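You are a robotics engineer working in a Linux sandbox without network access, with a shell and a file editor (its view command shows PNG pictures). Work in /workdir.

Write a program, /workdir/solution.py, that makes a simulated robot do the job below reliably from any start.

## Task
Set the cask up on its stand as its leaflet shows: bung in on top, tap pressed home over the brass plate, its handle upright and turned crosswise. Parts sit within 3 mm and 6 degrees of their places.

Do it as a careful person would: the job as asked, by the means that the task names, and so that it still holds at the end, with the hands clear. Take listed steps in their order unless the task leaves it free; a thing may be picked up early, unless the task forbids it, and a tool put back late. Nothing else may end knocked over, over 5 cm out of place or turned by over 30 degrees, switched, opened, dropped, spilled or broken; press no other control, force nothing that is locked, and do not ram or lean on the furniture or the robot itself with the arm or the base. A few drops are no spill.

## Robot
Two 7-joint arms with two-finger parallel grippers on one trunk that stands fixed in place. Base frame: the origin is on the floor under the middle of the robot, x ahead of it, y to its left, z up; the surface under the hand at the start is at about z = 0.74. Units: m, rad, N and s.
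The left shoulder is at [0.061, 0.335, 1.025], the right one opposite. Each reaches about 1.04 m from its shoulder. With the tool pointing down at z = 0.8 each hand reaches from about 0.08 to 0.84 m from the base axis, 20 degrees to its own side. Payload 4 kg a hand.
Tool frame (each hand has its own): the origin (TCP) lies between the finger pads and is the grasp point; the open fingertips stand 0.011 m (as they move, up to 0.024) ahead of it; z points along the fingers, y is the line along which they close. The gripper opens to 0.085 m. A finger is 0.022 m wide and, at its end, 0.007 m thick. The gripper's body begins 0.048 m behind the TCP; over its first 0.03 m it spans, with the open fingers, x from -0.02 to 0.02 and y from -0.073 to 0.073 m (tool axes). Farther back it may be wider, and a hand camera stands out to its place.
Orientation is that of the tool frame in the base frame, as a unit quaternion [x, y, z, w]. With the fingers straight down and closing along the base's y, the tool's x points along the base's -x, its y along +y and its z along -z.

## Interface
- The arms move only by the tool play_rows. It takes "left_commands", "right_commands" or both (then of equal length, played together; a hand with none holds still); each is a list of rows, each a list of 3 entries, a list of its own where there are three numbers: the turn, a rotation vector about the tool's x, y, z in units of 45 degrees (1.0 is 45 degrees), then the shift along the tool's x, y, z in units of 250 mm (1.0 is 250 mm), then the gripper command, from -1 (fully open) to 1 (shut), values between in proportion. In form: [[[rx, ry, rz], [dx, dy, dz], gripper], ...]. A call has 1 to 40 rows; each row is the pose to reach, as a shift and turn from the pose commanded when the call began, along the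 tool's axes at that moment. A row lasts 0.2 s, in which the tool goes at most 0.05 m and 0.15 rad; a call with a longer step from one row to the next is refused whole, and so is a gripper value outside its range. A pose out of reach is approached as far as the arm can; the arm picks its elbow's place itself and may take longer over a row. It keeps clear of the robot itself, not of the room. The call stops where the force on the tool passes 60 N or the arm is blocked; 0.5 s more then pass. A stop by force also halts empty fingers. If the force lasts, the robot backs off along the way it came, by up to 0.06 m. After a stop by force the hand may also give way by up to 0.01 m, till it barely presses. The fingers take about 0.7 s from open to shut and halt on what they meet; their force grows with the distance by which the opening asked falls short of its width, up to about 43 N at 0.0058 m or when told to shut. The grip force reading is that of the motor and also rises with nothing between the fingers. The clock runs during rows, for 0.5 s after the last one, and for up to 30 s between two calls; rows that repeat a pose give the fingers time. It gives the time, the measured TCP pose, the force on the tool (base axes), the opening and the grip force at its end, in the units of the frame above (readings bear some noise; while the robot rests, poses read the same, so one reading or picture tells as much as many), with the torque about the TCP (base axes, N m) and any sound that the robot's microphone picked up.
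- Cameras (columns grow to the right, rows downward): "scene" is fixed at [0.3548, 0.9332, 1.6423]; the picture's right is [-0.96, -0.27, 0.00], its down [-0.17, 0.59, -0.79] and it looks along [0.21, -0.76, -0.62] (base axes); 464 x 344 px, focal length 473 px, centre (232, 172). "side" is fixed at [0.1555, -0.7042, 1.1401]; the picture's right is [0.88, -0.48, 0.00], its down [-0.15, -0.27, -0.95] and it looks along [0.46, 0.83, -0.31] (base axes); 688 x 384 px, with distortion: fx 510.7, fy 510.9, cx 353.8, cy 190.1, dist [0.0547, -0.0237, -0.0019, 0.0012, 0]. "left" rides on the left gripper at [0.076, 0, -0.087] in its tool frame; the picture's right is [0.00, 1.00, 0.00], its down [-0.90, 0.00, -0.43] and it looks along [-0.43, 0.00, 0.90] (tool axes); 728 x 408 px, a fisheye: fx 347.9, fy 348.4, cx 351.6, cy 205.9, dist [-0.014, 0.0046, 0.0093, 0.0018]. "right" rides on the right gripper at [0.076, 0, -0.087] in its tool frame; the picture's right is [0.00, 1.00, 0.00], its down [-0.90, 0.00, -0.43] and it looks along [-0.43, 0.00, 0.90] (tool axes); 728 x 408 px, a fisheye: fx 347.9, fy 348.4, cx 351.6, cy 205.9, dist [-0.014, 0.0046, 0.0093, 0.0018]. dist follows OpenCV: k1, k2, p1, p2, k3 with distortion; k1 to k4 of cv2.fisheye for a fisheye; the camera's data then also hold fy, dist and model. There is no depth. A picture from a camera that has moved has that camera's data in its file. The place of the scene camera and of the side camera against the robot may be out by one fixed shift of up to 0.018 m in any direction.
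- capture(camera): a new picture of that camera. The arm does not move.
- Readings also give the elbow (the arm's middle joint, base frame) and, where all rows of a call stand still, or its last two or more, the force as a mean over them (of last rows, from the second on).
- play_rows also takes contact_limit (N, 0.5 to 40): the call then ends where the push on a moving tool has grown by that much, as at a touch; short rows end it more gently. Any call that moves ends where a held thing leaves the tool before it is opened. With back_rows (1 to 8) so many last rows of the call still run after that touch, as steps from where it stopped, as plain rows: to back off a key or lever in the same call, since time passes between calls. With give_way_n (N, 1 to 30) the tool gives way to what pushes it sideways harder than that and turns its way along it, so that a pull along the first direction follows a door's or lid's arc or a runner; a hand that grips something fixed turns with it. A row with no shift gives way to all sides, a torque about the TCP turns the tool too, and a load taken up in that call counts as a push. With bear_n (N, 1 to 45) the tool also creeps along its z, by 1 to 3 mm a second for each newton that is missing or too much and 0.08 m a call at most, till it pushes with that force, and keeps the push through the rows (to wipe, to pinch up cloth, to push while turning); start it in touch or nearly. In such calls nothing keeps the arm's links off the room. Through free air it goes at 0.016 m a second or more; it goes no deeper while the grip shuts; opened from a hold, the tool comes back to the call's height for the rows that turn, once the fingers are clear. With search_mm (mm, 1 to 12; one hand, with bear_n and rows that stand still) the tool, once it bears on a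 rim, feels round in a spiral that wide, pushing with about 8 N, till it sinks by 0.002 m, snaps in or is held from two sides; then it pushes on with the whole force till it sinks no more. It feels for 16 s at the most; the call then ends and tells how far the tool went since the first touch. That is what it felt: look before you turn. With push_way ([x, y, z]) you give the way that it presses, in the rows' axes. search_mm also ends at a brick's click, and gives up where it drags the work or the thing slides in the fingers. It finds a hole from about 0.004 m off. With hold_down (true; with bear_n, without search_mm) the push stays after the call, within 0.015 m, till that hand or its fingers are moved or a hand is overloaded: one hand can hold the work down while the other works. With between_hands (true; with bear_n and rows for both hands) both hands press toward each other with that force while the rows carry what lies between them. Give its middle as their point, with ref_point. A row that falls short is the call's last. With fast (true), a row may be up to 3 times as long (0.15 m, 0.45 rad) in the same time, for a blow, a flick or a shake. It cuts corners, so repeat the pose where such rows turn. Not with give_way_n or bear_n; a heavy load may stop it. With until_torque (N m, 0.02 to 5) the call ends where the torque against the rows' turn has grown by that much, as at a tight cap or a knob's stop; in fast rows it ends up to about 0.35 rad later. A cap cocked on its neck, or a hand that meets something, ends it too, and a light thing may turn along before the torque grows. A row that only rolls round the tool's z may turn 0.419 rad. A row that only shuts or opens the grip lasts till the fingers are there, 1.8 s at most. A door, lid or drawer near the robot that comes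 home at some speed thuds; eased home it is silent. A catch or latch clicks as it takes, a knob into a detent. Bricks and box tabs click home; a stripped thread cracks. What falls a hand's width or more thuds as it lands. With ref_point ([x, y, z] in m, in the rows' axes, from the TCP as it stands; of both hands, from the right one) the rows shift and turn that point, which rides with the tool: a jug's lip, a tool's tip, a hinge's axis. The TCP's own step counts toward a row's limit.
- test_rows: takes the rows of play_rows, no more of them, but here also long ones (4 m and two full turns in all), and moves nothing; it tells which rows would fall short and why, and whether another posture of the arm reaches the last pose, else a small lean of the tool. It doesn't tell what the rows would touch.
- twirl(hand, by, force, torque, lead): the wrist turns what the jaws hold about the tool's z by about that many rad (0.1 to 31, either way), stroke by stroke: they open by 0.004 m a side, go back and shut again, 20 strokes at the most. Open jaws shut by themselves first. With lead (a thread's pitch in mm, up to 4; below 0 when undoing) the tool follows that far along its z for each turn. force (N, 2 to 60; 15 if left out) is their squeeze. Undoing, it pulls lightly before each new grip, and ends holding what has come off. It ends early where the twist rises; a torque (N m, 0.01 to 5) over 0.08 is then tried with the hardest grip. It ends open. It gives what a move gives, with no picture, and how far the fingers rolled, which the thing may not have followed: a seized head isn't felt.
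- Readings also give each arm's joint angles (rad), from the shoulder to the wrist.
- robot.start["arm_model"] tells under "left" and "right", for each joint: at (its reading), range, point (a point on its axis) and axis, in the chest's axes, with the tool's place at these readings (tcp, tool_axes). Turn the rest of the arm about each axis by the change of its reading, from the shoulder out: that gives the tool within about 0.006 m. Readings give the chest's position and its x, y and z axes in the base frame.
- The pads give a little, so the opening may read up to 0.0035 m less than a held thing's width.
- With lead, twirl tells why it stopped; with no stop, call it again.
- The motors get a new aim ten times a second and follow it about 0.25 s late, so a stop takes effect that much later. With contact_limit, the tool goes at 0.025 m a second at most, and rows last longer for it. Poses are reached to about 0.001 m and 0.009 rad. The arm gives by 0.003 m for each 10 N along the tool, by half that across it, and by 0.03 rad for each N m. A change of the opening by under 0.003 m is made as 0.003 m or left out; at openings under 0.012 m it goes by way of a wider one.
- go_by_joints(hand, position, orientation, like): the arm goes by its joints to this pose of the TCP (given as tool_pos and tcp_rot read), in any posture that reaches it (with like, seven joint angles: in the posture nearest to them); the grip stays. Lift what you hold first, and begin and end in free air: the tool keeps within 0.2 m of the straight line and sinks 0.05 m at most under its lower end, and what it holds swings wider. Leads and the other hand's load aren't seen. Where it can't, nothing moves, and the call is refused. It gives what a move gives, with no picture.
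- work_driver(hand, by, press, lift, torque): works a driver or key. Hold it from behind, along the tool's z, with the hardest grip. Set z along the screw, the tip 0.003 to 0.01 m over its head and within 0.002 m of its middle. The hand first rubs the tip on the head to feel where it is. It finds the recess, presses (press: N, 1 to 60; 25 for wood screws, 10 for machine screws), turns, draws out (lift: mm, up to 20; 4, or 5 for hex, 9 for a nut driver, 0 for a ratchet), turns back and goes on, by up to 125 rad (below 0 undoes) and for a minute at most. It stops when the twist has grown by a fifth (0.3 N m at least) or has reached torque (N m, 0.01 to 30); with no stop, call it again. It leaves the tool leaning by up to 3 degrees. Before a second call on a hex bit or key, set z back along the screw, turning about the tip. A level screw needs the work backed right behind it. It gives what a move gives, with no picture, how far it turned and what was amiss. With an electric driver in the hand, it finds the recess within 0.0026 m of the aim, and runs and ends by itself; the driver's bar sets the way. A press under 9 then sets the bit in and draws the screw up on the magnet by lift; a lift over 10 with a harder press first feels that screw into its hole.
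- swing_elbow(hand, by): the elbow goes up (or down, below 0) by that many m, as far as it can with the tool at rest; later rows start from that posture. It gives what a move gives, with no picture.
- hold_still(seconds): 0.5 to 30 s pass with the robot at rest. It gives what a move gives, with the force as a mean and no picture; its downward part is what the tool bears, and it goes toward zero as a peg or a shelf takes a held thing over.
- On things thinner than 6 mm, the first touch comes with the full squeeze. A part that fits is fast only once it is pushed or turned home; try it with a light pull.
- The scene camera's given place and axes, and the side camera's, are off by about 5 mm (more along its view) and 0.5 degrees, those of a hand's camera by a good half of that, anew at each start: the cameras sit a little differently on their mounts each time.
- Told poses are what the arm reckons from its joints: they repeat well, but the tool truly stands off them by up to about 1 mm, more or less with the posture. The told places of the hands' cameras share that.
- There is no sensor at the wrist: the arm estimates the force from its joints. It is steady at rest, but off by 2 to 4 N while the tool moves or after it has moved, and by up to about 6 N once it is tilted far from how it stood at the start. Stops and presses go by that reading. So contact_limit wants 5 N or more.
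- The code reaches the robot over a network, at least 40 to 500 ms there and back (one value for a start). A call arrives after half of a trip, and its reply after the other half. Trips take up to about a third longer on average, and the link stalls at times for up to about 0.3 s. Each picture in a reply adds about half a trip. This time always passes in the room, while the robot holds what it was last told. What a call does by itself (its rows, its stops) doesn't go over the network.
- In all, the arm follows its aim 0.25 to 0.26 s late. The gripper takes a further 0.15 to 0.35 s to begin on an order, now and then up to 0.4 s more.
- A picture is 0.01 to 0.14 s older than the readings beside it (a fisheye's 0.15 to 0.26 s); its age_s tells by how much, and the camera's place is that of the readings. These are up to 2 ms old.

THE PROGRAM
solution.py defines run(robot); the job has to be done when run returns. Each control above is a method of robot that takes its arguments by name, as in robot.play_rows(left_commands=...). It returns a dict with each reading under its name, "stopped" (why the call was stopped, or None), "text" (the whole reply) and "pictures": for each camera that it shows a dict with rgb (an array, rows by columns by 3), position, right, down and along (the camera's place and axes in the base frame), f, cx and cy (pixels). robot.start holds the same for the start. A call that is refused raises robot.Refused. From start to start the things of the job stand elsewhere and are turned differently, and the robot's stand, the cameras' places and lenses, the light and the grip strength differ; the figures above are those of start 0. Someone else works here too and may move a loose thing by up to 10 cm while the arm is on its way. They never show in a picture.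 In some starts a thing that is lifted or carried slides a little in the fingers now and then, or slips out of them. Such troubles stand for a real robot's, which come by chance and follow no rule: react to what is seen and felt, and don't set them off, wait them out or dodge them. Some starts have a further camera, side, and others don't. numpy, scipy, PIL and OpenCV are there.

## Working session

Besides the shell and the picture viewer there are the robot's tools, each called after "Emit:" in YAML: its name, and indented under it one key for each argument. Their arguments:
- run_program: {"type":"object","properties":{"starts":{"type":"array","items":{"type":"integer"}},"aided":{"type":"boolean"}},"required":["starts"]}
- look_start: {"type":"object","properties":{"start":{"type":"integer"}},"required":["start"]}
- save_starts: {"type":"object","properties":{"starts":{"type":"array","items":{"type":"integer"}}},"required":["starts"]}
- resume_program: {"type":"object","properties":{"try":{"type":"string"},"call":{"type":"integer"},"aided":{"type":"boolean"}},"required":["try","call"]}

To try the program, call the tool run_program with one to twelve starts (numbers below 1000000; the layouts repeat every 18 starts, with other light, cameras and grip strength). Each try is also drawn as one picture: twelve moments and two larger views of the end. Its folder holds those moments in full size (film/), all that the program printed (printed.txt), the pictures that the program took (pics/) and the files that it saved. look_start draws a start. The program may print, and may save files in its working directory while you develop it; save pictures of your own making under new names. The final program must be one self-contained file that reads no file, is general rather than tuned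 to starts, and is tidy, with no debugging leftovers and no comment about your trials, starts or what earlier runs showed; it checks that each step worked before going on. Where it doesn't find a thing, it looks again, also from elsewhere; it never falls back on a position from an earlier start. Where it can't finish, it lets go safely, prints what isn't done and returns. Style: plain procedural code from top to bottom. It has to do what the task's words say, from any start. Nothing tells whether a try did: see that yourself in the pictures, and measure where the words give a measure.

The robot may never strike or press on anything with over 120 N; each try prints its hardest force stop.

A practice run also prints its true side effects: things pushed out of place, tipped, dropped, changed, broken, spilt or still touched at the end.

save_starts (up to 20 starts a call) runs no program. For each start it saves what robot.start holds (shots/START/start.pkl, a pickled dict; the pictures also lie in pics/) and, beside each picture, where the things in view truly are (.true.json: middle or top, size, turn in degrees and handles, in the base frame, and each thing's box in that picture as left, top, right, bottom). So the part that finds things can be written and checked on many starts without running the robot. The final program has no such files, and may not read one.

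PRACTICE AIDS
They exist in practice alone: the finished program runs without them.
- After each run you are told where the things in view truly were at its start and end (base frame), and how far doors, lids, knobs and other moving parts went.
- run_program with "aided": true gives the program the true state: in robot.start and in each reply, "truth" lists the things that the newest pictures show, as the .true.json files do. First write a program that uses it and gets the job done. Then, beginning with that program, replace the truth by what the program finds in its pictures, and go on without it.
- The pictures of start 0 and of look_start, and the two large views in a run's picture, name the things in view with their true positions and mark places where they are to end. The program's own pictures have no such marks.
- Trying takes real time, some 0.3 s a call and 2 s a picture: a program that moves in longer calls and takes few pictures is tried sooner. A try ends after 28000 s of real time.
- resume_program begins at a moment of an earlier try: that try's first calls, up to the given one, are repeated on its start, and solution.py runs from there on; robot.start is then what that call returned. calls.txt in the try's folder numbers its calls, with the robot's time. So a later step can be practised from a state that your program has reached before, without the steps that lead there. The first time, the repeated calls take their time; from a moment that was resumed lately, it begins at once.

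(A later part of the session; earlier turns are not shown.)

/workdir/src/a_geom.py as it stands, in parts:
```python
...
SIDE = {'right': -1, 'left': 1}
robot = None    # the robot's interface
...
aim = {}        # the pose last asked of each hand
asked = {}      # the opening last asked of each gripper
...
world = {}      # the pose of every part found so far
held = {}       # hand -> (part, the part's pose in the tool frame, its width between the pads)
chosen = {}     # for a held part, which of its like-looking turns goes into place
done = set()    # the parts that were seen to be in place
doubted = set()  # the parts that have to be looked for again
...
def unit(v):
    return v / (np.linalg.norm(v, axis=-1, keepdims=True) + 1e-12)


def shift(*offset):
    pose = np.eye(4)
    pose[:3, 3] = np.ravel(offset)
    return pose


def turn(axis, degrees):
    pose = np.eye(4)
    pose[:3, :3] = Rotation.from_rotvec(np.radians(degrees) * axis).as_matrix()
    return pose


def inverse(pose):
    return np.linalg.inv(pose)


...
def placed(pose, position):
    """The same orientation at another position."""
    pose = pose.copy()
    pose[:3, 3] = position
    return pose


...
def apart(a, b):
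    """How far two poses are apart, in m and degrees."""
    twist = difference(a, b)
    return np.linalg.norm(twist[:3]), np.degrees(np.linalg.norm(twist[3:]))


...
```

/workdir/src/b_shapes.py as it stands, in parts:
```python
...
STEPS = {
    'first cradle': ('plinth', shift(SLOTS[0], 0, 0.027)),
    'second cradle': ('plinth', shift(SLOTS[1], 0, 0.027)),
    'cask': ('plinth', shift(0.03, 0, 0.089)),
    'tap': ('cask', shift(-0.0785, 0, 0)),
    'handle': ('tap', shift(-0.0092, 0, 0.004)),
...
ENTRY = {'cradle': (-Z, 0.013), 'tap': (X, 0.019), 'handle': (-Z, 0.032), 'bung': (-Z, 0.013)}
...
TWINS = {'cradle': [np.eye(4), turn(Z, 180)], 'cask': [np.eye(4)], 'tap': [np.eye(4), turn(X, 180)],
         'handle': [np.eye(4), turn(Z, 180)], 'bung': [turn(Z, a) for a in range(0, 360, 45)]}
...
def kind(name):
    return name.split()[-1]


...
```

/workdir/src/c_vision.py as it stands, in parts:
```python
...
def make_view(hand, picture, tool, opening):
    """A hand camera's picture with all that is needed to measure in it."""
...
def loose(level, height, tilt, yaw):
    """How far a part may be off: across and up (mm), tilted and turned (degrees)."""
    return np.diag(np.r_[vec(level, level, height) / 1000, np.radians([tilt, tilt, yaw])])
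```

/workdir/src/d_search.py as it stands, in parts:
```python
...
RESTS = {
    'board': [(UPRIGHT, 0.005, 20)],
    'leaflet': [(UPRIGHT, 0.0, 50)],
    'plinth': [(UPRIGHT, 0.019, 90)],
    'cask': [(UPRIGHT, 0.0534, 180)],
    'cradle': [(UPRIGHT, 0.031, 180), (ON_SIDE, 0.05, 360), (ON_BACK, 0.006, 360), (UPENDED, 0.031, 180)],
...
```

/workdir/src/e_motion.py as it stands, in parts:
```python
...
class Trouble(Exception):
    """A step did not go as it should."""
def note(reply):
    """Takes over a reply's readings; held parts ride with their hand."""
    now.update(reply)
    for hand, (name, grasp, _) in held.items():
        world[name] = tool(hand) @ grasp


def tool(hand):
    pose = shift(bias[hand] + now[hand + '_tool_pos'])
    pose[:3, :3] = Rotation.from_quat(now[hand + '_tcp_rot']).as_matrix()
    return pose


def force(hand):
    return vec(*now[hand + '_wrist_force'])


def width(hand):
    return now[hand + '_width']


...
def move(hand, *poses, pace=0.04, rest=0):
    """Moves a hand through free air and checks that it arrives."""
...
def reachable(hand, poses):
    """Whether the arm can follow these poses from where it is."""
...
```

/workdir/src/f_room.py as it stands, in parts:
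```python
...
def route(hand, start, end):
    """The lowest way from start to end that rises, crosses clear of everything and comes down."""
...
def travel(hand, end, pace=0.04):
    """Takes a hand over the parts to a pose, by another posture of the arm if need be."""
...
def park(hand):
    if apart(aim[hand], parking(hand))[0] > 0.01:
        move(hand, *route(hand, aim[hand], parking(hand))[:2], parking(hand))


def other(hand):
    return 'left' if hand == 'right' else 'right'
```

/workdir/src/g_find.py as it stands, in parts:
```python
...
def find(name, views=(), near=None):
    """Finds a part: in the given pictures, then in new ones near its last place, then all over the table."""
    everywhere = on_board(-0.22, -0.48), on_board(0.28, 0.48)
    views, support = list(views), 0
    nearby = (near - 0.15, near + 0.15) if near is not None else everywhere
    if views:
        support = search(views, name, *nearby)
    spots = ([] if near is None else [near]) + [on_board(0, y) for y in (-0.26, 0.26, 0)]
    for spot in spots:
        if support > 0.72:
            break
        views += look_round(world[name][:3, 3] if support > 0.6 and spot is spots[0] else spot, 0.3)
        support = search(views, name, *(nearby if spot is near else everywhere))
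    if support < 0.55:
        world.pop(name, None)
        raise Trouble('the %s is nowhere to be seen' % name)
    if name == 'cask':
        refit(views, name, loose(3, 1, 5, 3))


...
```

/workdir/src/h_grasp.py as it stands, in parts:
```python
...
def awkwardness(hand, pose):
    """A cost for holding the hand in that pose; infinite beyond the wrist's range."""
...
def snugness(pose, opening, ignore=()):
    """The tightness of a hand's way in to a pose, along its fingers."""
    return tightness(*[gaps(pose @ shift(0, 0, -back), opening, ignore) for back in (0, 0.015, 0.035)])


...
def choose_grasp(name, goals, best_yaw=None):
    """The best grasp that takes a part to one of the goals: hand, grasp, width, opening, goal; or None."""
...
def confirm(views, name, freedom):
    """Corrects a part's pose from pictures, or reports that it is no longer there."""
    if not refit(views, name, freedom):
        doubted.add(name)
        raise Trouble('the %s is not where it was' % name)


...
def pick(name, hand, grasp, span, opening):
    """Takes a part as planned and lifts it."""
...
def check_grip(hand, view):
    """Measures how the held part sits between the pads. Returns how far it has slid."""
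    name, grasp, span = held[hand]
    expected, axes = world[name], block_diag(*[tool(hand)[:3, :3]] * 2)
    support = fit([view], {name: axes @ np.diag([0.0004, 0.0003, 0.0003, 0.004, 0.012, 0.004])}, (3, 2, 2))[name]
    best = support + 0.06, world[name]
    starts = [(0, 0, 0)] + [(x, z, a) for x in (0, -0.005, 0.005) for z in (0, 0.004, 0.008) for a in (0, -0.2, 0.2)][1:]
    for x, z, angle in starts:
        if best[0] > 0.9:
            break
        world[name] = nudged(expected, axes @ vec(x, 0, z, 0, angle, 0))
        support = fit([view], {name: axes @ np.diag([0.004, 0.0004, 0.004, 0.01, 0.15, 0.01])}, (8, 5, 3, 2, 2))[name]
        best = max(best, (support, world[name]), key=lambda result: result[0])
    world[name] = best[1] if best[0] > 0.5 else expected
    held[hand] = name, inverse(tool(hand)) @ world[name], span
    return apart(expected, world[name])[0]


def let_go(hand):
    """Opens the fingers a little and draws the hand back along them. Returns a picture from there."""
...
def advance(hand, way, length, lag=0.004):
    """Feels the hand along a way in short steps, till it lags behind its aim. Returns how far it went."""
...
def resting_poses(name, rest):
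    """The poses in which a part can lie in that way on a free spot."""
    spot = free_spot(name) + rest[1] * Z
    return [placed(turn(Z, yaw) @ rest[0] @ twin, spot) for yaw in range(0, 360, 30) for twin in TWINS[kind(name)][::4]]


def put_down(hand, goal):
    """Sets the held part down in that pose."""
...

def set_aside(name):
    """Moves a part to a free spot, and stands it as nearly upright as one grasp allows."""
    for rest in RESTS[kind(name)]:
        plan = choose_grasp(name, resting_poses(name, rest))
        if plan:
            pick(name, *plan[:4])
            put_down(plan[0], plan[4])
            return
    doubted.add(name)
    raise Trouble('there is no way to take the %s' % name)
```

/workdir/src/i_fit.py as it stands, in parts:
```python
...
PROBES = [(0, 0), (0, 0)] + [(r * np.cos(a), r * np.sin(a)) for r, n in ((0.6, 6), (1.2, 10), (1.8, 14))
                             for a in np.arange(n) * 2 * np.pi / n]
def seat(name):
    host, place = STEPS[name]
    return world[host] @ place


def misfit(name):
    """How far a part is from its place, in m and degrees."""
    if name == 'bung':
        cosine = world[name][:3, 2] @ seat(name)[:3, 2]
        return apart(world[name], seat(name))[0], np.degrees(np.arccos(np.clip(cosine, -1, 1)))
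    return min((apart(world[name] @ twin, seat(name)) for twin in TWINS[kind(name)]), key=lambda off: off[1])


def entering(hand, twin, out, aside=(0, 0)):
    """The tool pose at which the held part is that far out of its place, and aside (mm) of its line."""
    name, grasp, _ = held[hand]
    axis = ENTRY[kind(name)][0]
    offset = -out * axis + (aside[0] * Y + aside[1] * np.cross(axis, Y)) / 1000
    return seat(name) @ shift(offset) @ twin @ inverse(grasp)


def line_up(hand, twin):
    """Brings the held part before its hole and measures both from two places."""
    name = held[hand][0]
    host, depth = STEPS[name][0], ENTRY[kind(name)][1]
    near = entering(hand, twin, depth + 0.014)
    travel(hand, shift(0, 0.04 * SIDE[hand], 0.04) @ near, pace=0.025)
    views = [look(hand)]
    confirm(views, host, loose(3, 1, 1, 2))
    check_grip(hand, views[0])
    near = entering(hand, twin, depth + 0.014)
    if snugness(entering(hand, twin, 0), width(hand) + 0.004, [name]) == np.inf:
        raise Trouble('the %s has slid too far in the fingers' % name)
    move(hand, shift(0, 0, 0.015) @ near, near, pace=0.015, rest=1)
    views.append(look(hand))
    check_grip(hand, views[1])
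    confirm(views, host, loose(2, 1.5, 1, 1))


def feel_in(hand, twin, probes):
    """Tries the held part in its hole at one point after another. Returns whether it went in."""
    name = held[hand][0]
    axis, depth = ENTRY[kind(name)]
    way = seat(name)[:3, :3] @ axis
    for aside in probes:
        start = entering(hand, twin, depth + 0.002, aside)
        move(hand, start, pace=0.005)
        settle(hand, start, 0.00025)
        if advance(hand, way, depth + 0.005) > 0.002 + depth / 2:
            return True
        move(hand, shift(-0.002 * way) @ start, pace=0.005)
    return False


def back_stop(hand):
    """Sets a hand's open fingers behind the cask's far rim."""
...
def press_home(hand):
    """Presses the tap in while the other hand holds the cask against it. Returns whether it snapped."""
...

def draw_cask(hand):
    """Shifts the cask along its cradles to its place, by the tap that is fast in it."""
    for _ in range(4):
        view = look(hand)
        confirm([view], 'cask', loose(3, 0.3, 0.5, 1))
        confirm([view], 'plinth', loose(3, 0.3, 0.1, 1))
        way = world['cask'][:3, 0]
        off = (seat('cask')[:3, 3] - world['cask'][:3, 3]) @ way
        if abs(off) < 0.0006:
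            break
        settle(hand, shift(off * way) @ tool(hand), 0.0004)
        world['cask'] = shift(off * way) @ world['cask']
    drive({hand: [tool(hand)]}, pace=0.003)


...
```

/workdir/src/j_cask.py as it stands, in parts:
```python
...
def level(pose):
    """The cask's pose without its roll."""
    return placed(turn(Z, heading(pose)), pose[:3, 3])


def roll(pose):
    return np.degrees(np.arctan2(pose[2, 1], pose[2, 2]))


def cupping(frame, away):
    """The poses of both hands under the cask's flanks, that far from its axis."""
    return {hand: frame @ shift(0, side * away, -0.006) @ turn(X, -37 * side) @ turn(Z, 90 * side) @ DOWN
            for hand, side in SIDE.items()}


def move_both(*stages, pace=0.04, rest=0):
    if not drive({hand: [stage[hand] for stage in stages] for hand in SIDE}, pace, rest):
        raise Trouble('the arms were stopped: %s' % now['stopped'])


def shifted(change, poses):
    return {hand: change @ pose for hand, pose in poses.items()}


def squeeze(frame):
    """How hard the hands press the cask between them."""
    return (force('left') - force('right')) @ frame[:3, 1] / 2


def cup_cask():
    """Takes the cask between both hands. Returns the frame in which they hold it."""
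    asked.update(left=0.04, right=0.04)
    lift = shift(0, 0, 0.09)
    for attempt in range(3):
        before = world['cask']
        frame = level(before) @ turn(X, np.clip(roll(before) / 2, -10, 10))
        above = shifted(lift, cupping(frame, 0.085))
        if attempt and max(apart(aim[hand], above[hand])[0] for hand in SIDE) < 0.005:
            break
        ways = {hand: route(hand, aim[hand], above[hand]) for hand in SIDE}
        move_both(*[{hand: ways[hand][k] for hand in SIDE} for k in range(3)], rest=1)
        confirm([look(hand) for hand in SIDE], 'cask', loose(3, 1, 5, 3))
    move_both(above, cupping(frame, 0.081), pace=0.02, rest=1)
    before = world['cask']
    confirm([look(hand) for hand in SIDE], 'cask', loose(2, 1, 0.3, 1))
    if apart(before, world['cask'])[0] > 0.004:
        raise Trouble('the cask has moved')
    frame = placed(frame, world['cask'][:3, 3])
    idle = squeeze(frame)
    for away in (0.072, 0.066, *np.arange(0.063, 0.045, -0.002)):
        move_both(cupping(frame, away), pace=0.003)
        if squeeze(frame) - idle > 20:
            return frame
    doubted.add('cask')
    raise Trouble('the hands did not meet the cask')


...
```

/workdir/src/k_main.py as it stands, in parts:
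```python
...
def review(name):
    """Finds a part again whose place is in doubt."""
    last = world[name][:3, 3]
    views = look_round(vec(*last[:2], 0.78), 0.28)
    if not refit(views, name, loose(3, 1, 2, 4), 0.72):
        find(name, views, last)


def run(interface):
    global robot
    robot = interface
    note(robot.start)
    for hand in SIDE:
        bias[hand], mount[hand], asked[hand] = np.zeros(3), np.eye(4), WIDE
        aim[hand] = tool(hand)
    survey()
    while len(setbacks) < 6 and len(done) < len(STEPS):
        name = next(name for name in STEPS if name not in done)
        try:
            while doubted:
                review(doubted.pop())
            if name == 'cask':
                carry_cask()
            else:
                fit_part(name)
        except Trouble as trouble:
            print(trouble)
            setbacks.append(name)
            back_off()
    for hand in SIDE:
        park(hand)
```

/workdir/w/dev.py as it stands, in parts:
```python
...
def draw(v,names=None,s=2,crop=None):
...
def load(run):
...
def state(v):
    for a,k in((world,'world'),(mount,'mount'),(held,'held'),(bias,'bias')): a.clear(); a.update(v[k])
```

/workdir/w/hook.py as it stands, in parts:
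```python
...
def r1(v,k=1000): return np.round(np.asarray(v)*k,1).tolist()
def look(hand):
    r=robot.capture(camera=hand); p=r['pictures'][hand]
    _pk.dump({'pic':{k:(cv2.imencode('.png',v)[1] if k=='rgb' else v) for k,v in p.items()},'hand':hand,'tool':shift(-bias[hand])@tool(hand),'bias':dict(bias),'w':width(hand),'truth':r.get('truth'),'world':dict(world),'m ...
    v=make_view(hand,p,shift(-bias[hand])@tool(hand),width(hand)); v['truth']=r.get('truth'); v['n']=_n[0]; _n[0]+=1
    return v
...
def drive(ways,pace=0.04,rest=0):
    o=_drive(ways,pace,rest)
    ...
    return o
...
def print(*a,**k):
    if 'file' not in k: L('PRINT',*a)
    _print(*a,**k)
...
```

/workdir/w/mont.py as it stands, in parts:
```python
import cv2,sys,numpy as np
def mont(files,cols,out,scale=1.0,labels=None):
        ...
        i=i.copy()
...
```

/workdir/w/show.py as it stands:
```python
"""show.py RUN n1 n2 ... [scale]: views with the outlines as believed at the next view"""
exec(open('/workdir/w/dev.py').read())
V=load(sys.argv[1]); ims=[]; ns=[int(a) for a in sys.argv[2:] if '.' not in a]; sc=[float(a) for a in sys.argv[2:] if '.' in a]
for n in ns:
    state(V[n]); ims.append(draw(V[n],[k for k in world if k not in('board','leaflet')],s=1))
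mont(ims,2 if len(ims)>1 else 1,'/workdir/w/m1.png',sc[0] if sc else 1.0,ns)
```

View /workdir/w/m1.png

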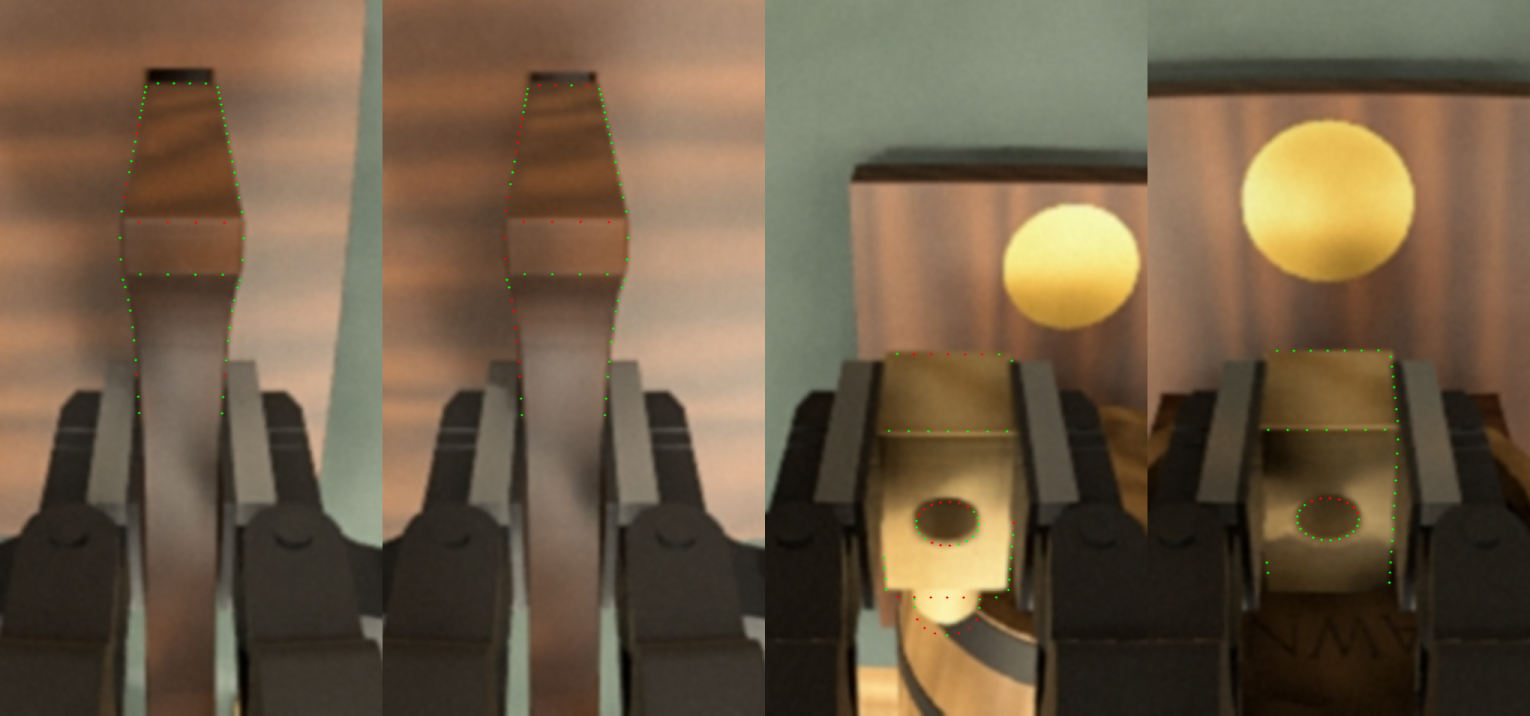

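View /workdir/w/m2.png

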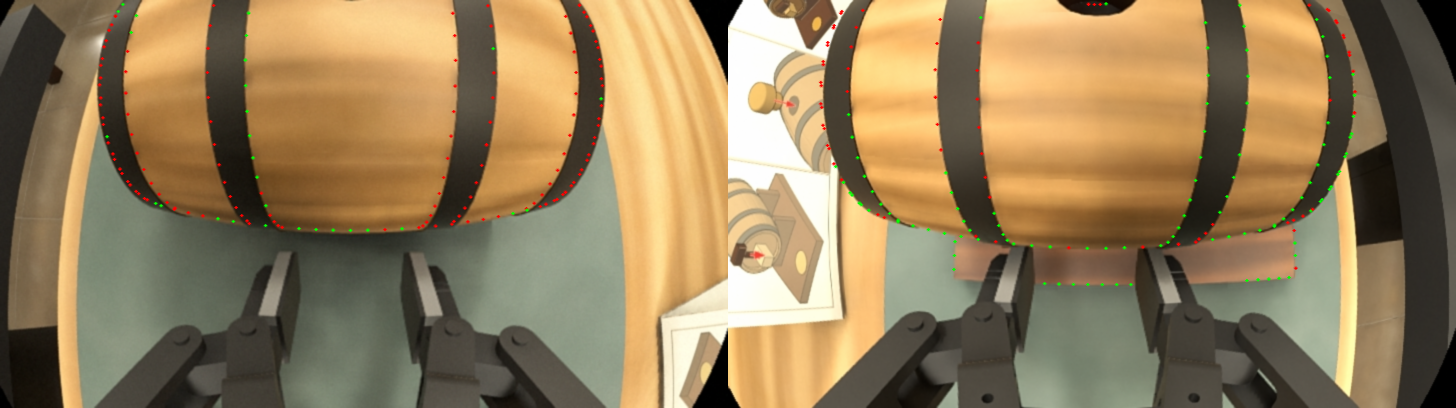

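```bash
cd /workdir && python3 - <<'E'
import re
def sub(p,a,b,n=1):
    p='/workdir/'+p; s=open(p).read(); assert a in s,(p,a); open(p,'w').write(s.replace(a,b) if n==0 else s.replace(a,b,n))
sub('src/a_geom.py',"chosen = {}     # for a held part, which of its like-looking turns goes into place\n","")
sub('src/e_motion.py',"def look(hand):\n","def look(hand):\n    note(robot.hold_still(seconds=0.5))\n")
sub('w/hook.py',"def look(hand):\n","def look(hand):\n    note(robot.hold_still(seconds=0.5))\n")
for f in ('f_room','g_find','h_grasp'):
    p='/workdir/src/%s.py'%f; s=open(p).read(); s=re.sub(r', rest=[12]','',s); open(p,'w').write(s)
sub('src/h_grasp.py',"best = support + 0.06, world[name]","best = support + 0.12, world[name]")
sub('src/h_grasp.py',"        if best[0] > 0.9:","        if best[0] > 0.88:")
sub('src/h_grasp.py','''def set_aside(name):''','''def put_away(hand):
    """Sets the held part down on a free spot, in the handiest way that its grasp allows."""
    name, grasp, _ = held[hand]
    for rest in RESTS[kind(name)]:
        goals = resting_poses(name, rest)
        costs = [awkwardness(hand, goal @ inverse(grasp)) for goal in goals]
        for index in np.argsort(costs)[:12]:
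            pose = goals[index] @ inverse(grasp)
            if costs[index] + snugness(pose, width(hand) + 0.008, [name]) < np.inf:
                if reachable(hand, route(hand, aim[hand], pose)):
                    put_down(hand, goals[index])
                    return
    raise Trouble('there is no place to put the %s down' % name)


def set_aside(name):''')
sub('src/h_grasp.py',"TWINS[kind(name)][::4]]","TWINS[kind(name)][:2]]")
sub('src/g_find.py',"""    if support < 0.55:
        world.pop(name, None)
        raise""","""    if support < 0.55:
        raise""")
s=open('/workdir/src/i_fit.py').read()
a=s.index('def line_up'); b=s.index('def feel_in')
s=s[:a]+'''def overlooking(hand, pose):
    """A pose above and beside the given one, from which the fingers do not hide what lies under that."""
    forward = -unit(pose[:3, 0] * (1, 1, 0))
    return shift(0.06 * forward + 0.035 * SIDE[hand] * np.cross(Z, forward) + 0.08 * Z) @ pose


def line_up(hand, twin):
    """Brings the held part before its hole and measures both from two places."""
    name = held[hand][0]
    host, depth = STEPS[name][0], ENTRY[kind(name)][1]
    travel(hand, overlooking(hand, entering(hand, twin, depth + 0.012)), pace=0.025)
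    views = [look(hand)]
    confirm(views, host, loose(3, 1, 1, 2))
    check_grip(hand, views[0])
    near = entering(hand, twin, depth + 0.012)
    if snugness(entering(hand, twin, 0), width(hand) + 0.004, [name]) == np.inf:
        raise Trouble('the %s has slid too far in the fingers' % name)
    move(hand, placed(near, (*near[:2, 3], aim[hand][2, 3])), near, pace=0.015)
    views.append(look(hand))
    check_grip(hand, views[1])
    confirm(views, host, loose(2, 1.5, 1, 1))


'''+s[b:]
s=s.replace("depth + 0.002, aside","depth + 0.003, aside").replace("depth + 0.005) > 0.002 + depth / 2","depth + 0.009) > 0.003 + depth / 2")
a=s.index('def draw_cask')
s=s[:a]+'''def is_seated(name):
    off, angle = misfit(name)
    return off < 0.0018 and angle < 1.6 if name == 'cask' else off < 0.0022 and angle < 4.5


def fit_part(name):
    """Takes a part and puts it into its place."""
    host = STEPS[name][0]
    plan = choose_grasp(name, [seat(name) @ twin for twin in TWINS[kind(name)]], 0 if name in ('tap', 'handle') else 90)
    if not plan:
        set_aside(name)
        return
    hand, helper, twin = plan[0], other(plan[0]), inverse(seat(name)) @ plan[4]
    pick(name, *plan[:4])
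    if name == 'tap':
        back_stop(helper)
    for probes in (PROBES[:8], PROBES[:18], PROBES):
        line_up(hand, twin)
        if feel_in(hand, twin, probes):
            break
    else:
        raise Trouble('the %s does not go into its hole' % name)
    if name == 'tap':
        snapped = press_home(hand)
        move(helper, shift(0.012 * world['cask'][:3, 0]) @ aim[helper], pace=0.006)
        move(helper, aim[helper] @ shift(0, 0, -0.07))
        park(helper)
        if not snapped:
            print('NO SNAP')
    if name == 'bung':
        advance(hand, -Z, 0.02, 0.016)
    drive({hand: [tool(hand)]}, pace=0.003)
    views = [let_go(hand)]
    move(hand, shift(0, 0, 0.03) @ aim[hand], overlooking(hand, shift(0, 0, -0.04) @ aim[hand]), pace=0.025)
    views.append(look(hand))
    for thing in dict.fromkeys(('plinth', host)):
        confirm(views, thing, loose(2, 0.5, 0.1 if thing == 'plinth' else 2, 1))
    confirm(views, name, loose(2, 2, 3, 2))
    if not is_seated(name):
        raise Trouble('the %s does not sit right' % name)
    done.add(name)
    if host == 'cask' and not is_seated(host):
        done.discard(host)
'''
open('/workdir/src/i_fit.py','w').write(s)
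s=open('/workdir/src/j_cask.py').read()
s=s.replace("def move_both(*stages, pace=0.04, rest=0):","def move_both(*stages, pace=0.04):").replace("for hand in SIDE}, pace, rest)","for hand in SIDE}, pace)")
a=s.index('def cup_cask')
s=s[:a]+'''def even_out(frame, tighter=0.0):
    """Corrects both aims till the hands stand evenly about the frame; their squeeze stays or grows."""
    across = frame[:3, 1]
    errors = {hand: pose[:3, 3] - tool(hand)[:3, 3] for hand, pose in cupping(frame, 0).items()}
    inward = (errors['right'] - errors['left']) @ across / 2 - tighter
    move_both({hand: shift(errors[hand] + side * inward * across) @ aim[hand] for hand, side in SIDE.items()}, pace=0.003)


def look_at_cask(freedom):
    views = [look(hand) for hand in SIDE]
    confirm(views, 'cask', freedom)
    return views


def cup_cask():
    """Takes the cask between both hands. Returns the frame in which they hold it."""
    asked.update(left=0.04, right=0.04)
    for attempt in range(3):
        frame = level(world['cask']) @ turn(X, np.clip(roll(world['cask']) / 2, -10, 10))
        above = shifted(shift(0, 0, 0.08), cupping(frame, 0.085))
        if attempt and max(apart(aim[hand], above[hand])[0] for hand in SIDE) < 0.005:
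            break
        ways = {hand: route(hand, aim[hand], above[hand]) for hand in SIDE}
        move_both(*[{hand: ways[hand][k] for hand in SIDE} for k in range(3)])
        look_at_cask(loose(3, 1, 5, 3))
    move_both(above, cupping(frame, 0.081), pace=0.02)
    look_at_cask(loose(1, 0.5, 0.1, 0.3))
    if apart(frame, world['cask'])[0] > 0.004:
        raise Trouble('the cask has moved')
    idle = squeeze(frame)
    move_both(cupping(frame, 0.072), pace=0.003)
    for _ in range(9):
        even_out(frame, 0.003)
        if squeeze(frame) - idle > 20:
            return frame
    doubted.add('cask')
    raise Trouble('the hands did not meet the cask')


def bear(frame, pose, pace=0.007):
    """Moves the frame in which the hands hold the cask to a pose. Returns pictures of the cask there."""
    change = pose @ inverse(frame)
    move_both(shifted(change, aim), pace=pace)
    even_out(pose)
    world['cask'] = change @ world['cask']
    return look_at_cask(loose(3, 4, 0.3, 2))


def lay_down(frame):
    """Lowers the cask till the hands no longer bear it, and takes them away."""
    borne = force('left')[2] + force('right')[2]
    for _ in range(10):
        move_both(shifted(shift(0, 0, -0.002), aim), pace=0.002)
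        if force('left')[2] + force('right')[2] - borne > 7:
            break
    world['cask'] = shift(0, 0, (tool('left')[2, 3] + tool('right')[2, 3]) / 2 + 0.006 - frame[2, 3]) @ world['cask']
    for away in (0.0005, 0.01):
        move_both({hand: shift(side * away * frame[:3, 1]) @ tool(hand) for hand, side in SIDE.items()}, pace=0.004)
    move_both({hand: shift(0.004 * side * frame[:3, 1] + 0.07 * Z) @ aim[hand] for hand, side in SIDE.items()}, pace=0.02)


def carry_cask():
    """Lifts the cask with both hands and lays it into the cradles, bung hole up."""
    frame = cup_cask()
    height = seat('cask')[2, 3] + (0.036 if misfit('cask')[0] > 0.015 else 0.008)
    lifted = placed(frame, (*frame[:2, 3], height))
    bear(frame, lifted)
    spin = roll(frame) - np.clip(roll(world['cask']), -20, 20)
    frame = placed(level(seat('cask')), (*seat('cask')[:2, 3], height)) @ turn(X, spin)
    views = bear(lifted, frame)
    for gap in (0.007, 0.004):
        confirm(views, 'plinth', loose(3, 0.5, 0.1, 1))
        before, frame = frame, shift(0, 0, gap) @ level(seat('cask')) @ inverse(level(world['cask'])) @ frame
        views = bear(before, frame, pace=0.004)
    lay_down(frame)
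    confirm(look_at_cask(loose(2, 1, 4, 1)), 'plinth', loose(2, 0.5, 0.1, 1))
    if is_seated('cask'):
        done.add('cask')
'''
open('/workdir/src/j_cask.py','w').write(s)
sub('src/k_main.py','''            while doubted:
                review(doubted.pop())
''','''            for part in STEPS:
                if part in done and part != 'cask':
                    world[part] = seat(part)
            for part in sorted(doubted):
                review(part)
                doubted.discard(part)
            for hand in list(held):
                put_away(hand)
''')
E
w/mk.sh w/hook.py
```

```text
(no output)
```

Emit:
run_program:
  starts: [7]
  aided: true

```text
start 7: the program ran to its end; ended at 1467 s after 842 calls; force stops 0; side effects: none; picture: runs/018_start7/film.png
truly, at the start (base frame, m): cask cradle middle [0.539, -0.15, 0.781], turned -90.0 degrees; cask cradle middle [0.614, -0.15, 0.781], turned -90.0 degrees; small oak cask middle [0.509, 0.27, 0.803], turned -90.0 degrees; tap handle middle [0.554, -0.23, 0.775], turned 157.0 degrees; wooden bung middle [0.345, -0.153, 0.765], turned 37.0 degrees; wooden cask tap middle [0.42, -0.11, 0.761], turned -90.0 degrees; cask plinth middle [0.509, 0.05, 0.759], turned -90.0 degrees; cask work board middle [0.509, 0.05, 0.756], turned -90.0 degrees; cask leaflet middle [0.842, -0.033, 0.873], turned -81.0 degrees
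truly, at the end (base frame, m): cask cradle middle [0.5, 0.051, 0.786], turned -90.0 degrees; cask cradle middle [0.58, 0.051, 0.786], turned -90.0 degrees; small oak cask middle [0.563, 0.051, 0.847], turned -92.0 degrees; tap handle middle [0.389, 0.0, 0.764], turned 93.0 degrees; wooden bung middle [0.345, -0.153, 0.765], turned 37.0 degrees; wooden cask tap middle [0.485, 0.053, 0.843], turned -92.0 degrees
the tap is not where it was
the tap is nowhere to be seen
the tap is nowhere to be seen
the tap is nowhere to be seen
the tap is nowhere to be seen
the tap is nowhere to be seen
1467 s robot, 1893 s real, done 4 setbacks ['handle', 'handle', 'handle', 'handle', 'handle', 'handle']
```

```bash
cd /workdir && grep -v -e "reach .* True" -e "    two" runs/018_start7/log.txt | cut -c1-170 | sed -n 10,100p
```

```text
51   refit cask v[0, 1, 2, 3, 4, 5, 6, 7, 8, 9, 10] True 0.97 d [-0.0, 0.0, 0.0] [0.0, 0.0, 0.0]
51 plan first cradle 5s right open 28 hold [0.0, 0.0, 13.0] pick yaw -90 [0.1, -0.2] goal yaw -90 [-0.0, -0.0]
70   refit first cradle v[11] True 0.95 d [0.1, -0.1, -0.2] [0.3, 0.1, -0.3]
70   refit second cradle v[11] True 0.96 d [0.2, 0.2, -0.1] [-0.0, 0.2, -0.2]
70   refit tap v[11] True 0.97 d [0.9, 0.0, -0.0] [-0.0, 0.0, 0.1]
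73   refit first cradle v[11, 12] True 0.94 d [-0.0, -0.2, -0.5] [-0.4, 0.0, 0.0]
81   refit plinth v[13] True 1.00 d [0.1, -0.1, -0.4] [-0.2, 0.1, 0.0]
81   grip v13 0.88 0s w 12.0 d [-0.1, 0.5, 0.1] [0.1, -0.3, 0.2]
85   grip v14 0.79 0s w 12.0 d [0.2, 0.1, 0.1] [-0.0, 0.4, 0.0]
85   refit plinth v[13, 14] True 0.99 d [0.0, -0.0, -0.2] [-0.0, -0.0, 0.0]
95   advance right gone 15.9 of 22.0 lag [-0.1, 0.1, -6.1] F [-3.6, -3.8, 10.3] moved [0.2, 0.0, -15.9]
104   refit plinth v[15, 16] True 1.00 d [-0.0, 0.2, 0.1] [0.0, 0.0, 0.0]
104   refit first cradle v[15, 16] True 0.94 d [0.2, 0.6, 1.0] [0.1, -0.1, 0.3]
104 MISFIT first cradle 1.1 mm 0.5 deg [0.4, 0.6, 0.9]
104 plan second cradle 1s right open 28 hold [0.0, 0.0, 13.0] pick yaw -90 [0.0, -0.2] goal yaw -90 [-0.2, 0.1]
108   refit second cradle v[17] True 0.93 d [0.4, -0.2, -0.2] [0.1, 0.1, 0.1]
108   refit tap v[17] True 0.96 d [0.5, -0.1, -0.0] [0.0, -0.0, 0.2]
108   refit handle v[17] True 0.99 d [0.3, -0.2, -0.0] [-0.0, 0.0, -0.1]
108   refit bung v[17] True 0.88 d [0.1, -0.2, -0.0] [0.0, -0.0, 0.0]
110   refit second cradle v[17, 18] True 0.94 d [-0.0, -0.1, -0.3] [-0.4, 0.1, -0.1]
120   refit plinth v[19] True 0.99 d [-0.0, 0.1, 0.4] [0.1, -0.1, 0.1]
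120   grip v19 0.85 0s w 12.0 d [0.0, 0.6, 0.0] [0.2, -0.1, 0.2]
124   grip v20 0.79 0s w 12.0 d [0.1, 0.2, 0.0] [0.1, -0.0, -0.1]
124   refit plinth v[19, 20] True 1.00 d [0.0, -0.0, -0.0] [0.0, -0.1, 0.0]
134   advance right gone 15.5 of 22.0 lag [-0.3, 0.3, -6.4] F [-1.7, -3.8, 10.8] moved [0.3, -0.7, -15.5]
142   refit plinth v[21, 22] True 1.00 d [-0.1, 0.2, -0.1] [0.0, 0.0, -0.0]
142   refit second cradle v[21, 22] True 0.91 d [0.3, 0.4, 0.3] [0.3, 0.1, 0.1]
142 MISFIT second cradle 0.6 mm 0.2 deg [0.5, 0.2, -0.1]
148   refit cask v[23, 24] True 0.95 d [0.2, -0.1, -0.3] [0.1, -0.0, 0.1]
153   refit cask v[25, 26] True 0.80 d [0.2, 0.6, 0.7] [-0.0, 0.0, 0.0]
159 MISFIT cask 226.4 mm 0.4 deg [-29.2, 220.2, -43.6]
165   refit cask v[27, 28] True 0.78 d [-0.2, -0.4, 0.3] [0.3, 0.1, 0.6]
175   refit cask v[29, 30] True 0.73 d [0.6, -1.1, 0.5] [0.0, 0.1, -0.3]
175   refit plinth v[29, 30] True 0.97 d [0.4, -0.2, -0.0] [0.0, -0.0, -0.1]
180   refit cask v[31, 32] True 0.80 d [-0.1, 0.5, -0.3] [0.7, -0.1, 0.0]
180   refit plinth v[31, 32] True 0.97 d [0.1, 0.3, -0.1] [0.0, -0.0, 0.0]
184   refit cask v[33, 34] True 0.73 d [-0.1, 0.2, -0.2] [0.1, 0.0, 0.1]
193   refit cask v[35, 36] True 0.97 d [0.2, -0.2, 0.2] [-0.9, -0.2, -0.2]
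193   refit plinth v[35, 36] True 0.93 d [0.2, -0.1, -0.1] [0.0, -0.0, -0.1]
193 MISFIT cask 0.5 mm 0.1 deg [-0.1, 0.1, 0.5]
193 plan tap 1s right open 38 hold [-22.0, 0.0, 18.7] pick yaw -0 [-0.2, -0.1] goal yaw -0 [-0.0, -0.1]
203   refit tap v[37] True 0.96 d [0.0, 0.2, 0.1] [0.0, -0.2, -0.0]
203   refit bung v[37] True 0.86 d [-0.1, 0.3, -0.1] [-0.0, -0.0, -0.0]
205   refit tap v[37, 38] True 0.96 d [0.1, -0.1, -0.2] [0.1, -0.2, 0.1]
220   advance left gone 4.9 of 5.5 lag [-0.3, 0.2, 0.5] F [0.8, -0.8, -2.2] moved [-4.9, 0.6, -0.3]
224   refit cask v[39] True 0.94 d [-1.5, -0.2, 0.4] [0.0, 0.2, -0.2]
224   grip v39 0.88 0s w 21.9 d [-1.2, -0.9, 0.7] [-0.2, 0.5, -0.2]
228   grip v40 0.88 0s w 21.9 d [0.1, 0.2, -0.0] [0.0, -0.1, 0.0]
228   refit cask v[39, 40] True 0.94 d [0.0, 0.1, -0.1] [-0.0, 0.0, -0.0]
239   advance right gone 24.9 of 28.0 lag [2.4, -0.5, 0.8] F [-5.9, -0.4, -1.5] moved [24.9, -0.5, -0.8]
248     !! 219 ['heard: snap'] None
267   refit plinth v[41, 42] True 1.00 d [-0.5, 0.3, 0.3] [0.0, 0.0, 0.1]
267   refit cask v[41, 42] True 0.93 d [3.5, 0.6, -0.0] [-0.0, -0.2, 0.2]
267   refit tap v[41, 42] True 0.97 d [-1.1, -0.3, 0.5] [0.3, -1.8, -0.2]
267 MISFIT tap 1.3 mm 0.3 deg [0.8, 0.3, -1.0]
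267 MISFIT cask 2.5 mm 0.3 deg [2.5, 0.1, 0.6]
275   refit cask v[43, 44] True 0.97 d [0.4, -0.0, -0.4] [-0.5, -0.0, 0.1]
279   refit cask v[45, 46] True 0.78 d [-0.3, 0.5, 0.5] [-0.0, 0.0, 0.1]
286 MISFIT cask 2.8 mm 0.5 deg [2.6, 0.7, 0.6]
290   refit cask v[47, 48] True 0.70 d [0.4, -1.2, 0.0] [0.7, -0.0, 0.1]
294   refit cask v[49, 50] True 0.69 d [0.2, 0.0, 0.2] [0.2, 0.0, -0.0]
294   refit plinth v[49, 50] True 0.87 d [0.2, -0.5, 0.1] [0.0, 0.0, 0.1]
298   refit cask v[51, 52] True 0.71 d [-0.5, -0.4, -0.6] [0.4, 0.1, 0.3]
298   refit plinth v[51, 52] True 0.93 d [-0.2, 0.1, 0.1] [0.0, 0.0, -0.1]
302   refit cask v[53, 54] True 0.81 d [-0.3, 0.5, 0.1] [0.5, -0.1, -0.4]
311   refit cask v[55, 56] True 0.93 d [0.8, -0.3, -0.1] [-1.2, -0.0, 0.1]
311   refit plinth v[55, 56] True 0.92 d [0.2, -0.1, -0.1] [0.0, -0.0, -0.0]
311 MISFIT cask 0.4 mm 0.4 deg [0.3, 0.3, 0.0]
311 plan handle 0s right open 52 hold [4.0, -0.0, 30.7] pick yaw -114 [-0.1, 0.1] goal yaw -0 [0.0, -0.1]
319   refit handle v[57] True 0.96 d [0.2, 0.2, -0.1] [-0.2, 0.3, 0.3]
322   refit handle v[57, 58] True 0.96 d [-0.0, 0.1, 0.3] [-0.0, -0.0, -0.3]
331   refit tap v[59] True 1.00 d [0.7, 0.2, -0.0] [-0.0, 0.0, -0.1]
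331   grip v59 0.94 0s w 36.0 d [0.1, -0.5, 0.1] [0.1, -0.0, -0.0]
335   grip v60 0.89 0s w 36.0 d [-4.1, -0.6, 6.9] [0.2, 1.4, -0.0]
335   refit tap v[59, 60] True 0.99 d [0.1, 0.1, -0.5] [0.2, -0.3, -0.0]
343   advance right gone 9.7 of 41.0 lag [1.1, -1.7, -5.5] F [-2.8, -1.9, 9.1] moved [-1.3, 1.4, -9.7]
352   advance right gone 9.4 of 41.0 lag [1.1, -1.5, -5.7] F [-3.1, -0.6, 7.9] moved [-2.1, 1.0, -9.4]
361   advance right gone 9.8 of 41.0 lag [0.9, -1.6, -5.7] F [-0.9, -1.2, 7.3] moved [-1.4, 0.8, -9.8]
370   advance right gone 9.5 of 41.0 lag [1.1, -1.5, -6.1] F [-2.0, -1.6, 8.3] moved [-2.4, 0.8, -9.5]
379   advance right gone 10.0 of 41.0 lag [1.7, -1.5, -5.5] F [-2.4, -1.6, 9.7] moved [-2.3, 0.7, -10.0]
387   advance right gone 9.9 of 41.0 lag [1.3, -1.8, -6.1] F [-2.2, -0.8, 8.6] moved [-2.0, 1.2, -9.9]
396   advance right gone 9.7 of 41.0 lag [0.6, -1.6, -6.1] F [-2.1, -2.6, 7.9] moved [-1.5, 1.2, -9.7]
405   advance right gone 9.9 of 41.0 lag [0.8, -1.7, -5.8] F [-2.5, 0.2, 8.0] moved [-1.7, 0.9, -9.9]
410   refit tap v[61] True 1.00 d [4.6, 0.6, 0.1] [0.0, 0.1, -0.5]
410   grip v61 0.79 0s w 36.0 d [0.1, 0.3, -0.0] [-0.0, 0.2, 0.0]
414   grip v62 0.89 0s w 36.0 d [0.2, -0.2, 0.1] [0.0, 0.0, -0.0]
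414   refit tap v[61, 62] True 0.99 d [0.0, 0.1, -0.3] [-0.0, 0.1, 0.0]
422   advance right gone 10.6 of 41.0 lag [1.3, -2.1, -5.0] F [-2.7, -1.6, 7.9] moved [-2.5, 0.7, -10.6]
431   advance right gone 10.6 of 41.0 lag [0.8, -1.8, -5.6] F [-2.4, -0.1, 7.7] moved [-1.9, 1.5, -10.6]
440   advance right gone 10.0 of 41.0 lag [0.8, -1.5, -5.9] F [-2.7, -1.7, 7.4] moved [-1.8, 1.3, -10.0]
448   advance right gone 7.1 of 41.0 lag [-0.8, -0.8, -4.8] F [-0.9, -1.4, 6.0] moved [-0.4, 0.2, -7.1]
```

```bash
cd /workdir && grep -v -e "reach .* True" -e "    two" runs/018_start7/log.txt | cut -c1-150 | sed -n 101,400p | grep -v "advance.*gone [0-9]\.\|advance.*gone 1[01]\." | head -30; cat > w/t12.py <<'E'
exec(open('/workdir/w/dev.py').read())
import itertools
class Lazy:
    def __init__(s,run): s.run=run
    def __getitem__(s,n):
        d=pickle.load(open('/workdir/runs/%s/v%03d.pkl'%(s.run,n),'rb')); p=d['pic']; p['rgb']=cv2.imdecode(p['rgb'],1)
        v=make_view(d['hand'],p,d['tool'],d['w'])
        for k in('truth','world','mount','held','clock','bias'): v[k]=d[k]
        v['carried']={x[0]:d['world'][x[0]] for x in d['held'].values()}; v['n']=n; return v
V=Lazy('018_start7'); ims=[]
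for n in (58,59,60,61,62):
    v=V[n]; state(v); name='handle'; ex=world[name]
    tr=[t for t in v['truth'] if name in t['name']][0]
    print(n,name,'model-truth',((ex[:3,3]-tr['centre'])*1000).round(1),'tilt',tr['tilt'])
    im=draw(v,[name,'tap'],s=2); ims.append(im[2*90:2*408,2*260:2*450])
mont(ims,5,'w/m1.png',0.8)
E
python3 w/t12.py
```

```text
514   advance right gone 17.2 of 41.0 lag [-0.5, -2.2, -6.9] F [-2.2, -1.6, 8.9] moved [-1.1, 1.5, -17.2]
525   advance right gone 17.7 of 41.0 lag [-0.5, -2.6, -6.2] F [-1.6, -1.6, 8.2] moved [-1.7, 1.6, -17.7]
537   advance right gone 19.8 of 41.0 lag [0.6, -3.2, -8.3] F [-3.6, -0.6, 10.7] moved [-2.3, 2.2, -19.8]
546   refit plinth v[63, 64] True 0.98 d [0.9, 0.8, 0.2] [0.0, 0.0, -0.1]
546   refit tap v[63, 64] False 0.25 d [0.0, 0.0, 0.0] [0.0, 0.0, 0.0]
546 PRINT the tap is not where it was
558   refit tap v[65, 66, 67] False 0.35 d [0.0, 0.0, 0.0] [0.0, 0.0, 0.0]
558   search tap: 0.00 (3 views, 8s)
578   search tap: 0.00 (6 views, 13s)
604   search tap: 0.00 (9 views, 62s)
653   search tap: 0.00 (12 views, 68s)
703   search tap: 0.00 (15 views, 69s)
703 PRINT the tap is nowhere to be seen
744   refit tap v[80, 81, 82] False 0.32 d [0.0, 0.0, 0.0] [0.0, 0.0, 0.0]
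744   search tap: 0.00 (3 views, 7s)
763   search tap: 0.00 (6 views, 12s)
788   search tap: 0.00 (9 views, 58s)
836   search tap: 0.00 (12 views, 58s)
886   search tap: 0.00 (15 views, 66s)
886 PRINT the tap is nowhere to be seen
927   refit tap v[95, 96, 97] False 0.35 d [0.0, 0.0, 0.0] [0.0, 0.0, 0.0]
927   search tap: 0.00 (3 views, 7s)
946   search tap: 0.00 (6 views, 12s)
970   search tap: 0.00 (9 views, 59s)
1018   search tap: 0.00 (12 views, 60s)
1068   search tap: 0.00 (15 views, 62s)
1068 PRINT the tap is nowhere to be seen
1109   refit tap v[110, 111, 112] False 0.28 d [0.0, 0.0, 0.0] [0.0, 0.0, 0.0]
1109   search tap: 0.00 (3 views, 6s)
1127   search tap: 0.00 (6 views, 11s)
58 handle model-truth [ 0.6 -0.5  0.2] tilt 0
59 handle model-truth [0.4 0.4 0.7] tilt 1
60 handle model-truth [-0.1 -0.2  2.9] tilt 0
61 handle model-truth [ 4.  -1.4 -4. ] tilt 1
62 handle model-truth [ 4.5 -0.3 -4.2] tilt 1
```

View /workdir/w/m1.png

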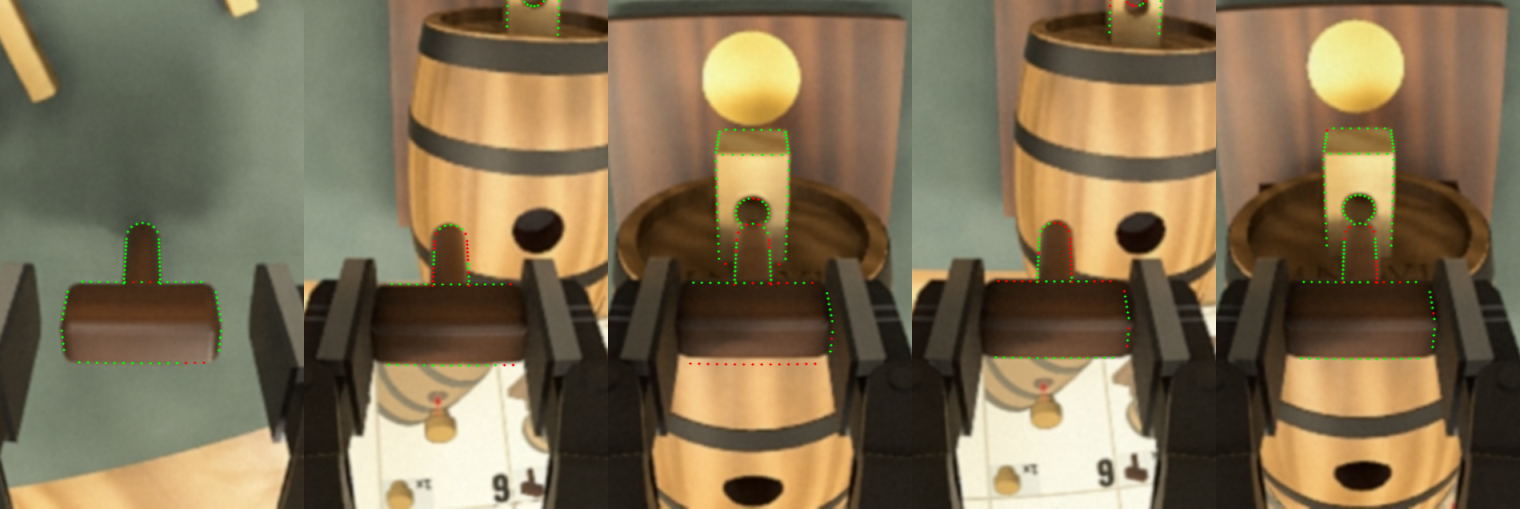

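```bash
cd /workdir && awk '$1>=239 && $1<=256' runs/018_start7/log.txt | cut -c1-170; cat >> w/dev.py <<'E'

class Lazy:
    def __init__(s,run): s.run=glob.glob('/workdir/runs/%s*'%run)[0]
    def __getitem__(s,n):
        d=pickle.load(open('%s/v%03d.pkl'%(s.run,n),'rb')); p=d['pic']; p['rgb']=cv2.imdecode(p['rgb'],1)
        v=d['view']; v['image']=cv2.GaussianBlur(np.asarray(p['rgb'],np.float32),(0,0),0.6)
        for k in('truth','world','mount','held','clock','bias'): v[k]=d[k]
        v['n']=n; return v
E
sed -i 's/V=load(sys.argv\[1\])/V=Lazy(sys.argv[1])/' w/show.py; du -sh runs; df -h /workdir | tail -1
```

```text
239   advance right gone 24.9 of 28.0 lag [2.4, -0.5, 0.8] F [-5.9, -0.4, -1.5] moved [24.9, -0.5, -0.8]
240     two r p [440.2, 52.0, 866.6] lag [3.9, -0.7, 0.6] F [-7.1, 0.2, -3.3] l p [628.3, 57.3, 858.6] lag [-3.6, -0.4, -0.3] F [6.6, -0.6, -3.6]
241     two r p [440.9, 52.2, 866.7] lag [5.2, -1.0, 0.3] F [-11.8, -1.7, -2.2] l p [629.3, 57.7, 858.8] lag [-6.1, -1.1, -0.5] F [10.0, -0.8, -4.4]
242     two r p [440.7, 52.1, 866.3] lag [7.4, -1.2, 0.6] F [-14.0, -1.5, -1.9] l p [628.9, 57.7, 858.8] lag [-7.9, -1.7, -0.6] F [13.6, -0.8, -3.5]
243     two r p [441.0, 52.4, 866.4] lag [9.1, -1.7, 0.5] F [-17.2, -2.2, -1.6] l p [629.0, 57.9, 859.0] lag [-9.9, -2.6, -1.0] F [15.7, -0.8, -4.1]
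245     two r p [441.3, 52.2, 866.4] lag [10.8, -1.8, 0.5] F [-19.6, -2.2, -1.5] l p [629.1, 57.8, 858.9] lag [-12.0, -3.3, -1.2] F [18.8, -1.5, -4.3]
246     two r p [441.1, 52.2, 866.3] lag [13.0, -2.1, 0.6] F [-23.1, -3.9, -0.9] l p [628.5, 58.1, 859.2] lag [-13.5, -4.3, -1.8] F [23.4, -1.9, -4.3]
247     two r p [441.5, 52.4, 866.4] lag [14.6, -2.6, 0.5] F [-25.5, -5.0, 0.6] l p [628.8, 58.0, 859.2] lag [-15.4, -5.1, -2.2] F [25.5, -0.5, -3.6]
248     two r p [441.9, 52.3, 866.5] lag [16.2, -2.8, 0.4] F [-28.8, -5.2, 1.0] l p [628.9, 58.1, 859.2] lag [-17.3, -6.1, -2.7] F [27.3, -0.8, -3.6]
248     !! 219 ['heard: snap'] None
249     two r p [442.7, 52.4, 866.1] lag [17.4, -3.3, 0.8] F [-29.7, -3.9, 0.4] l p [628.9, 57.9, 859.0] lag [-19.3, -6.8, -3.0] F [29.2, -0.9, -6.5]
251     two r p [442.7, 51.9, 865.8] lag [0.0, 0.5, 0.3] F [-0.1, -0.6, -3.8] l p [629.1, 57.1, 859.0] lag [-0.2, 0.8, 0.0] F [1.6, 2.9, -1.6]
645M	runs
/dev/vda        252G  2.1G   80G   3% /
```

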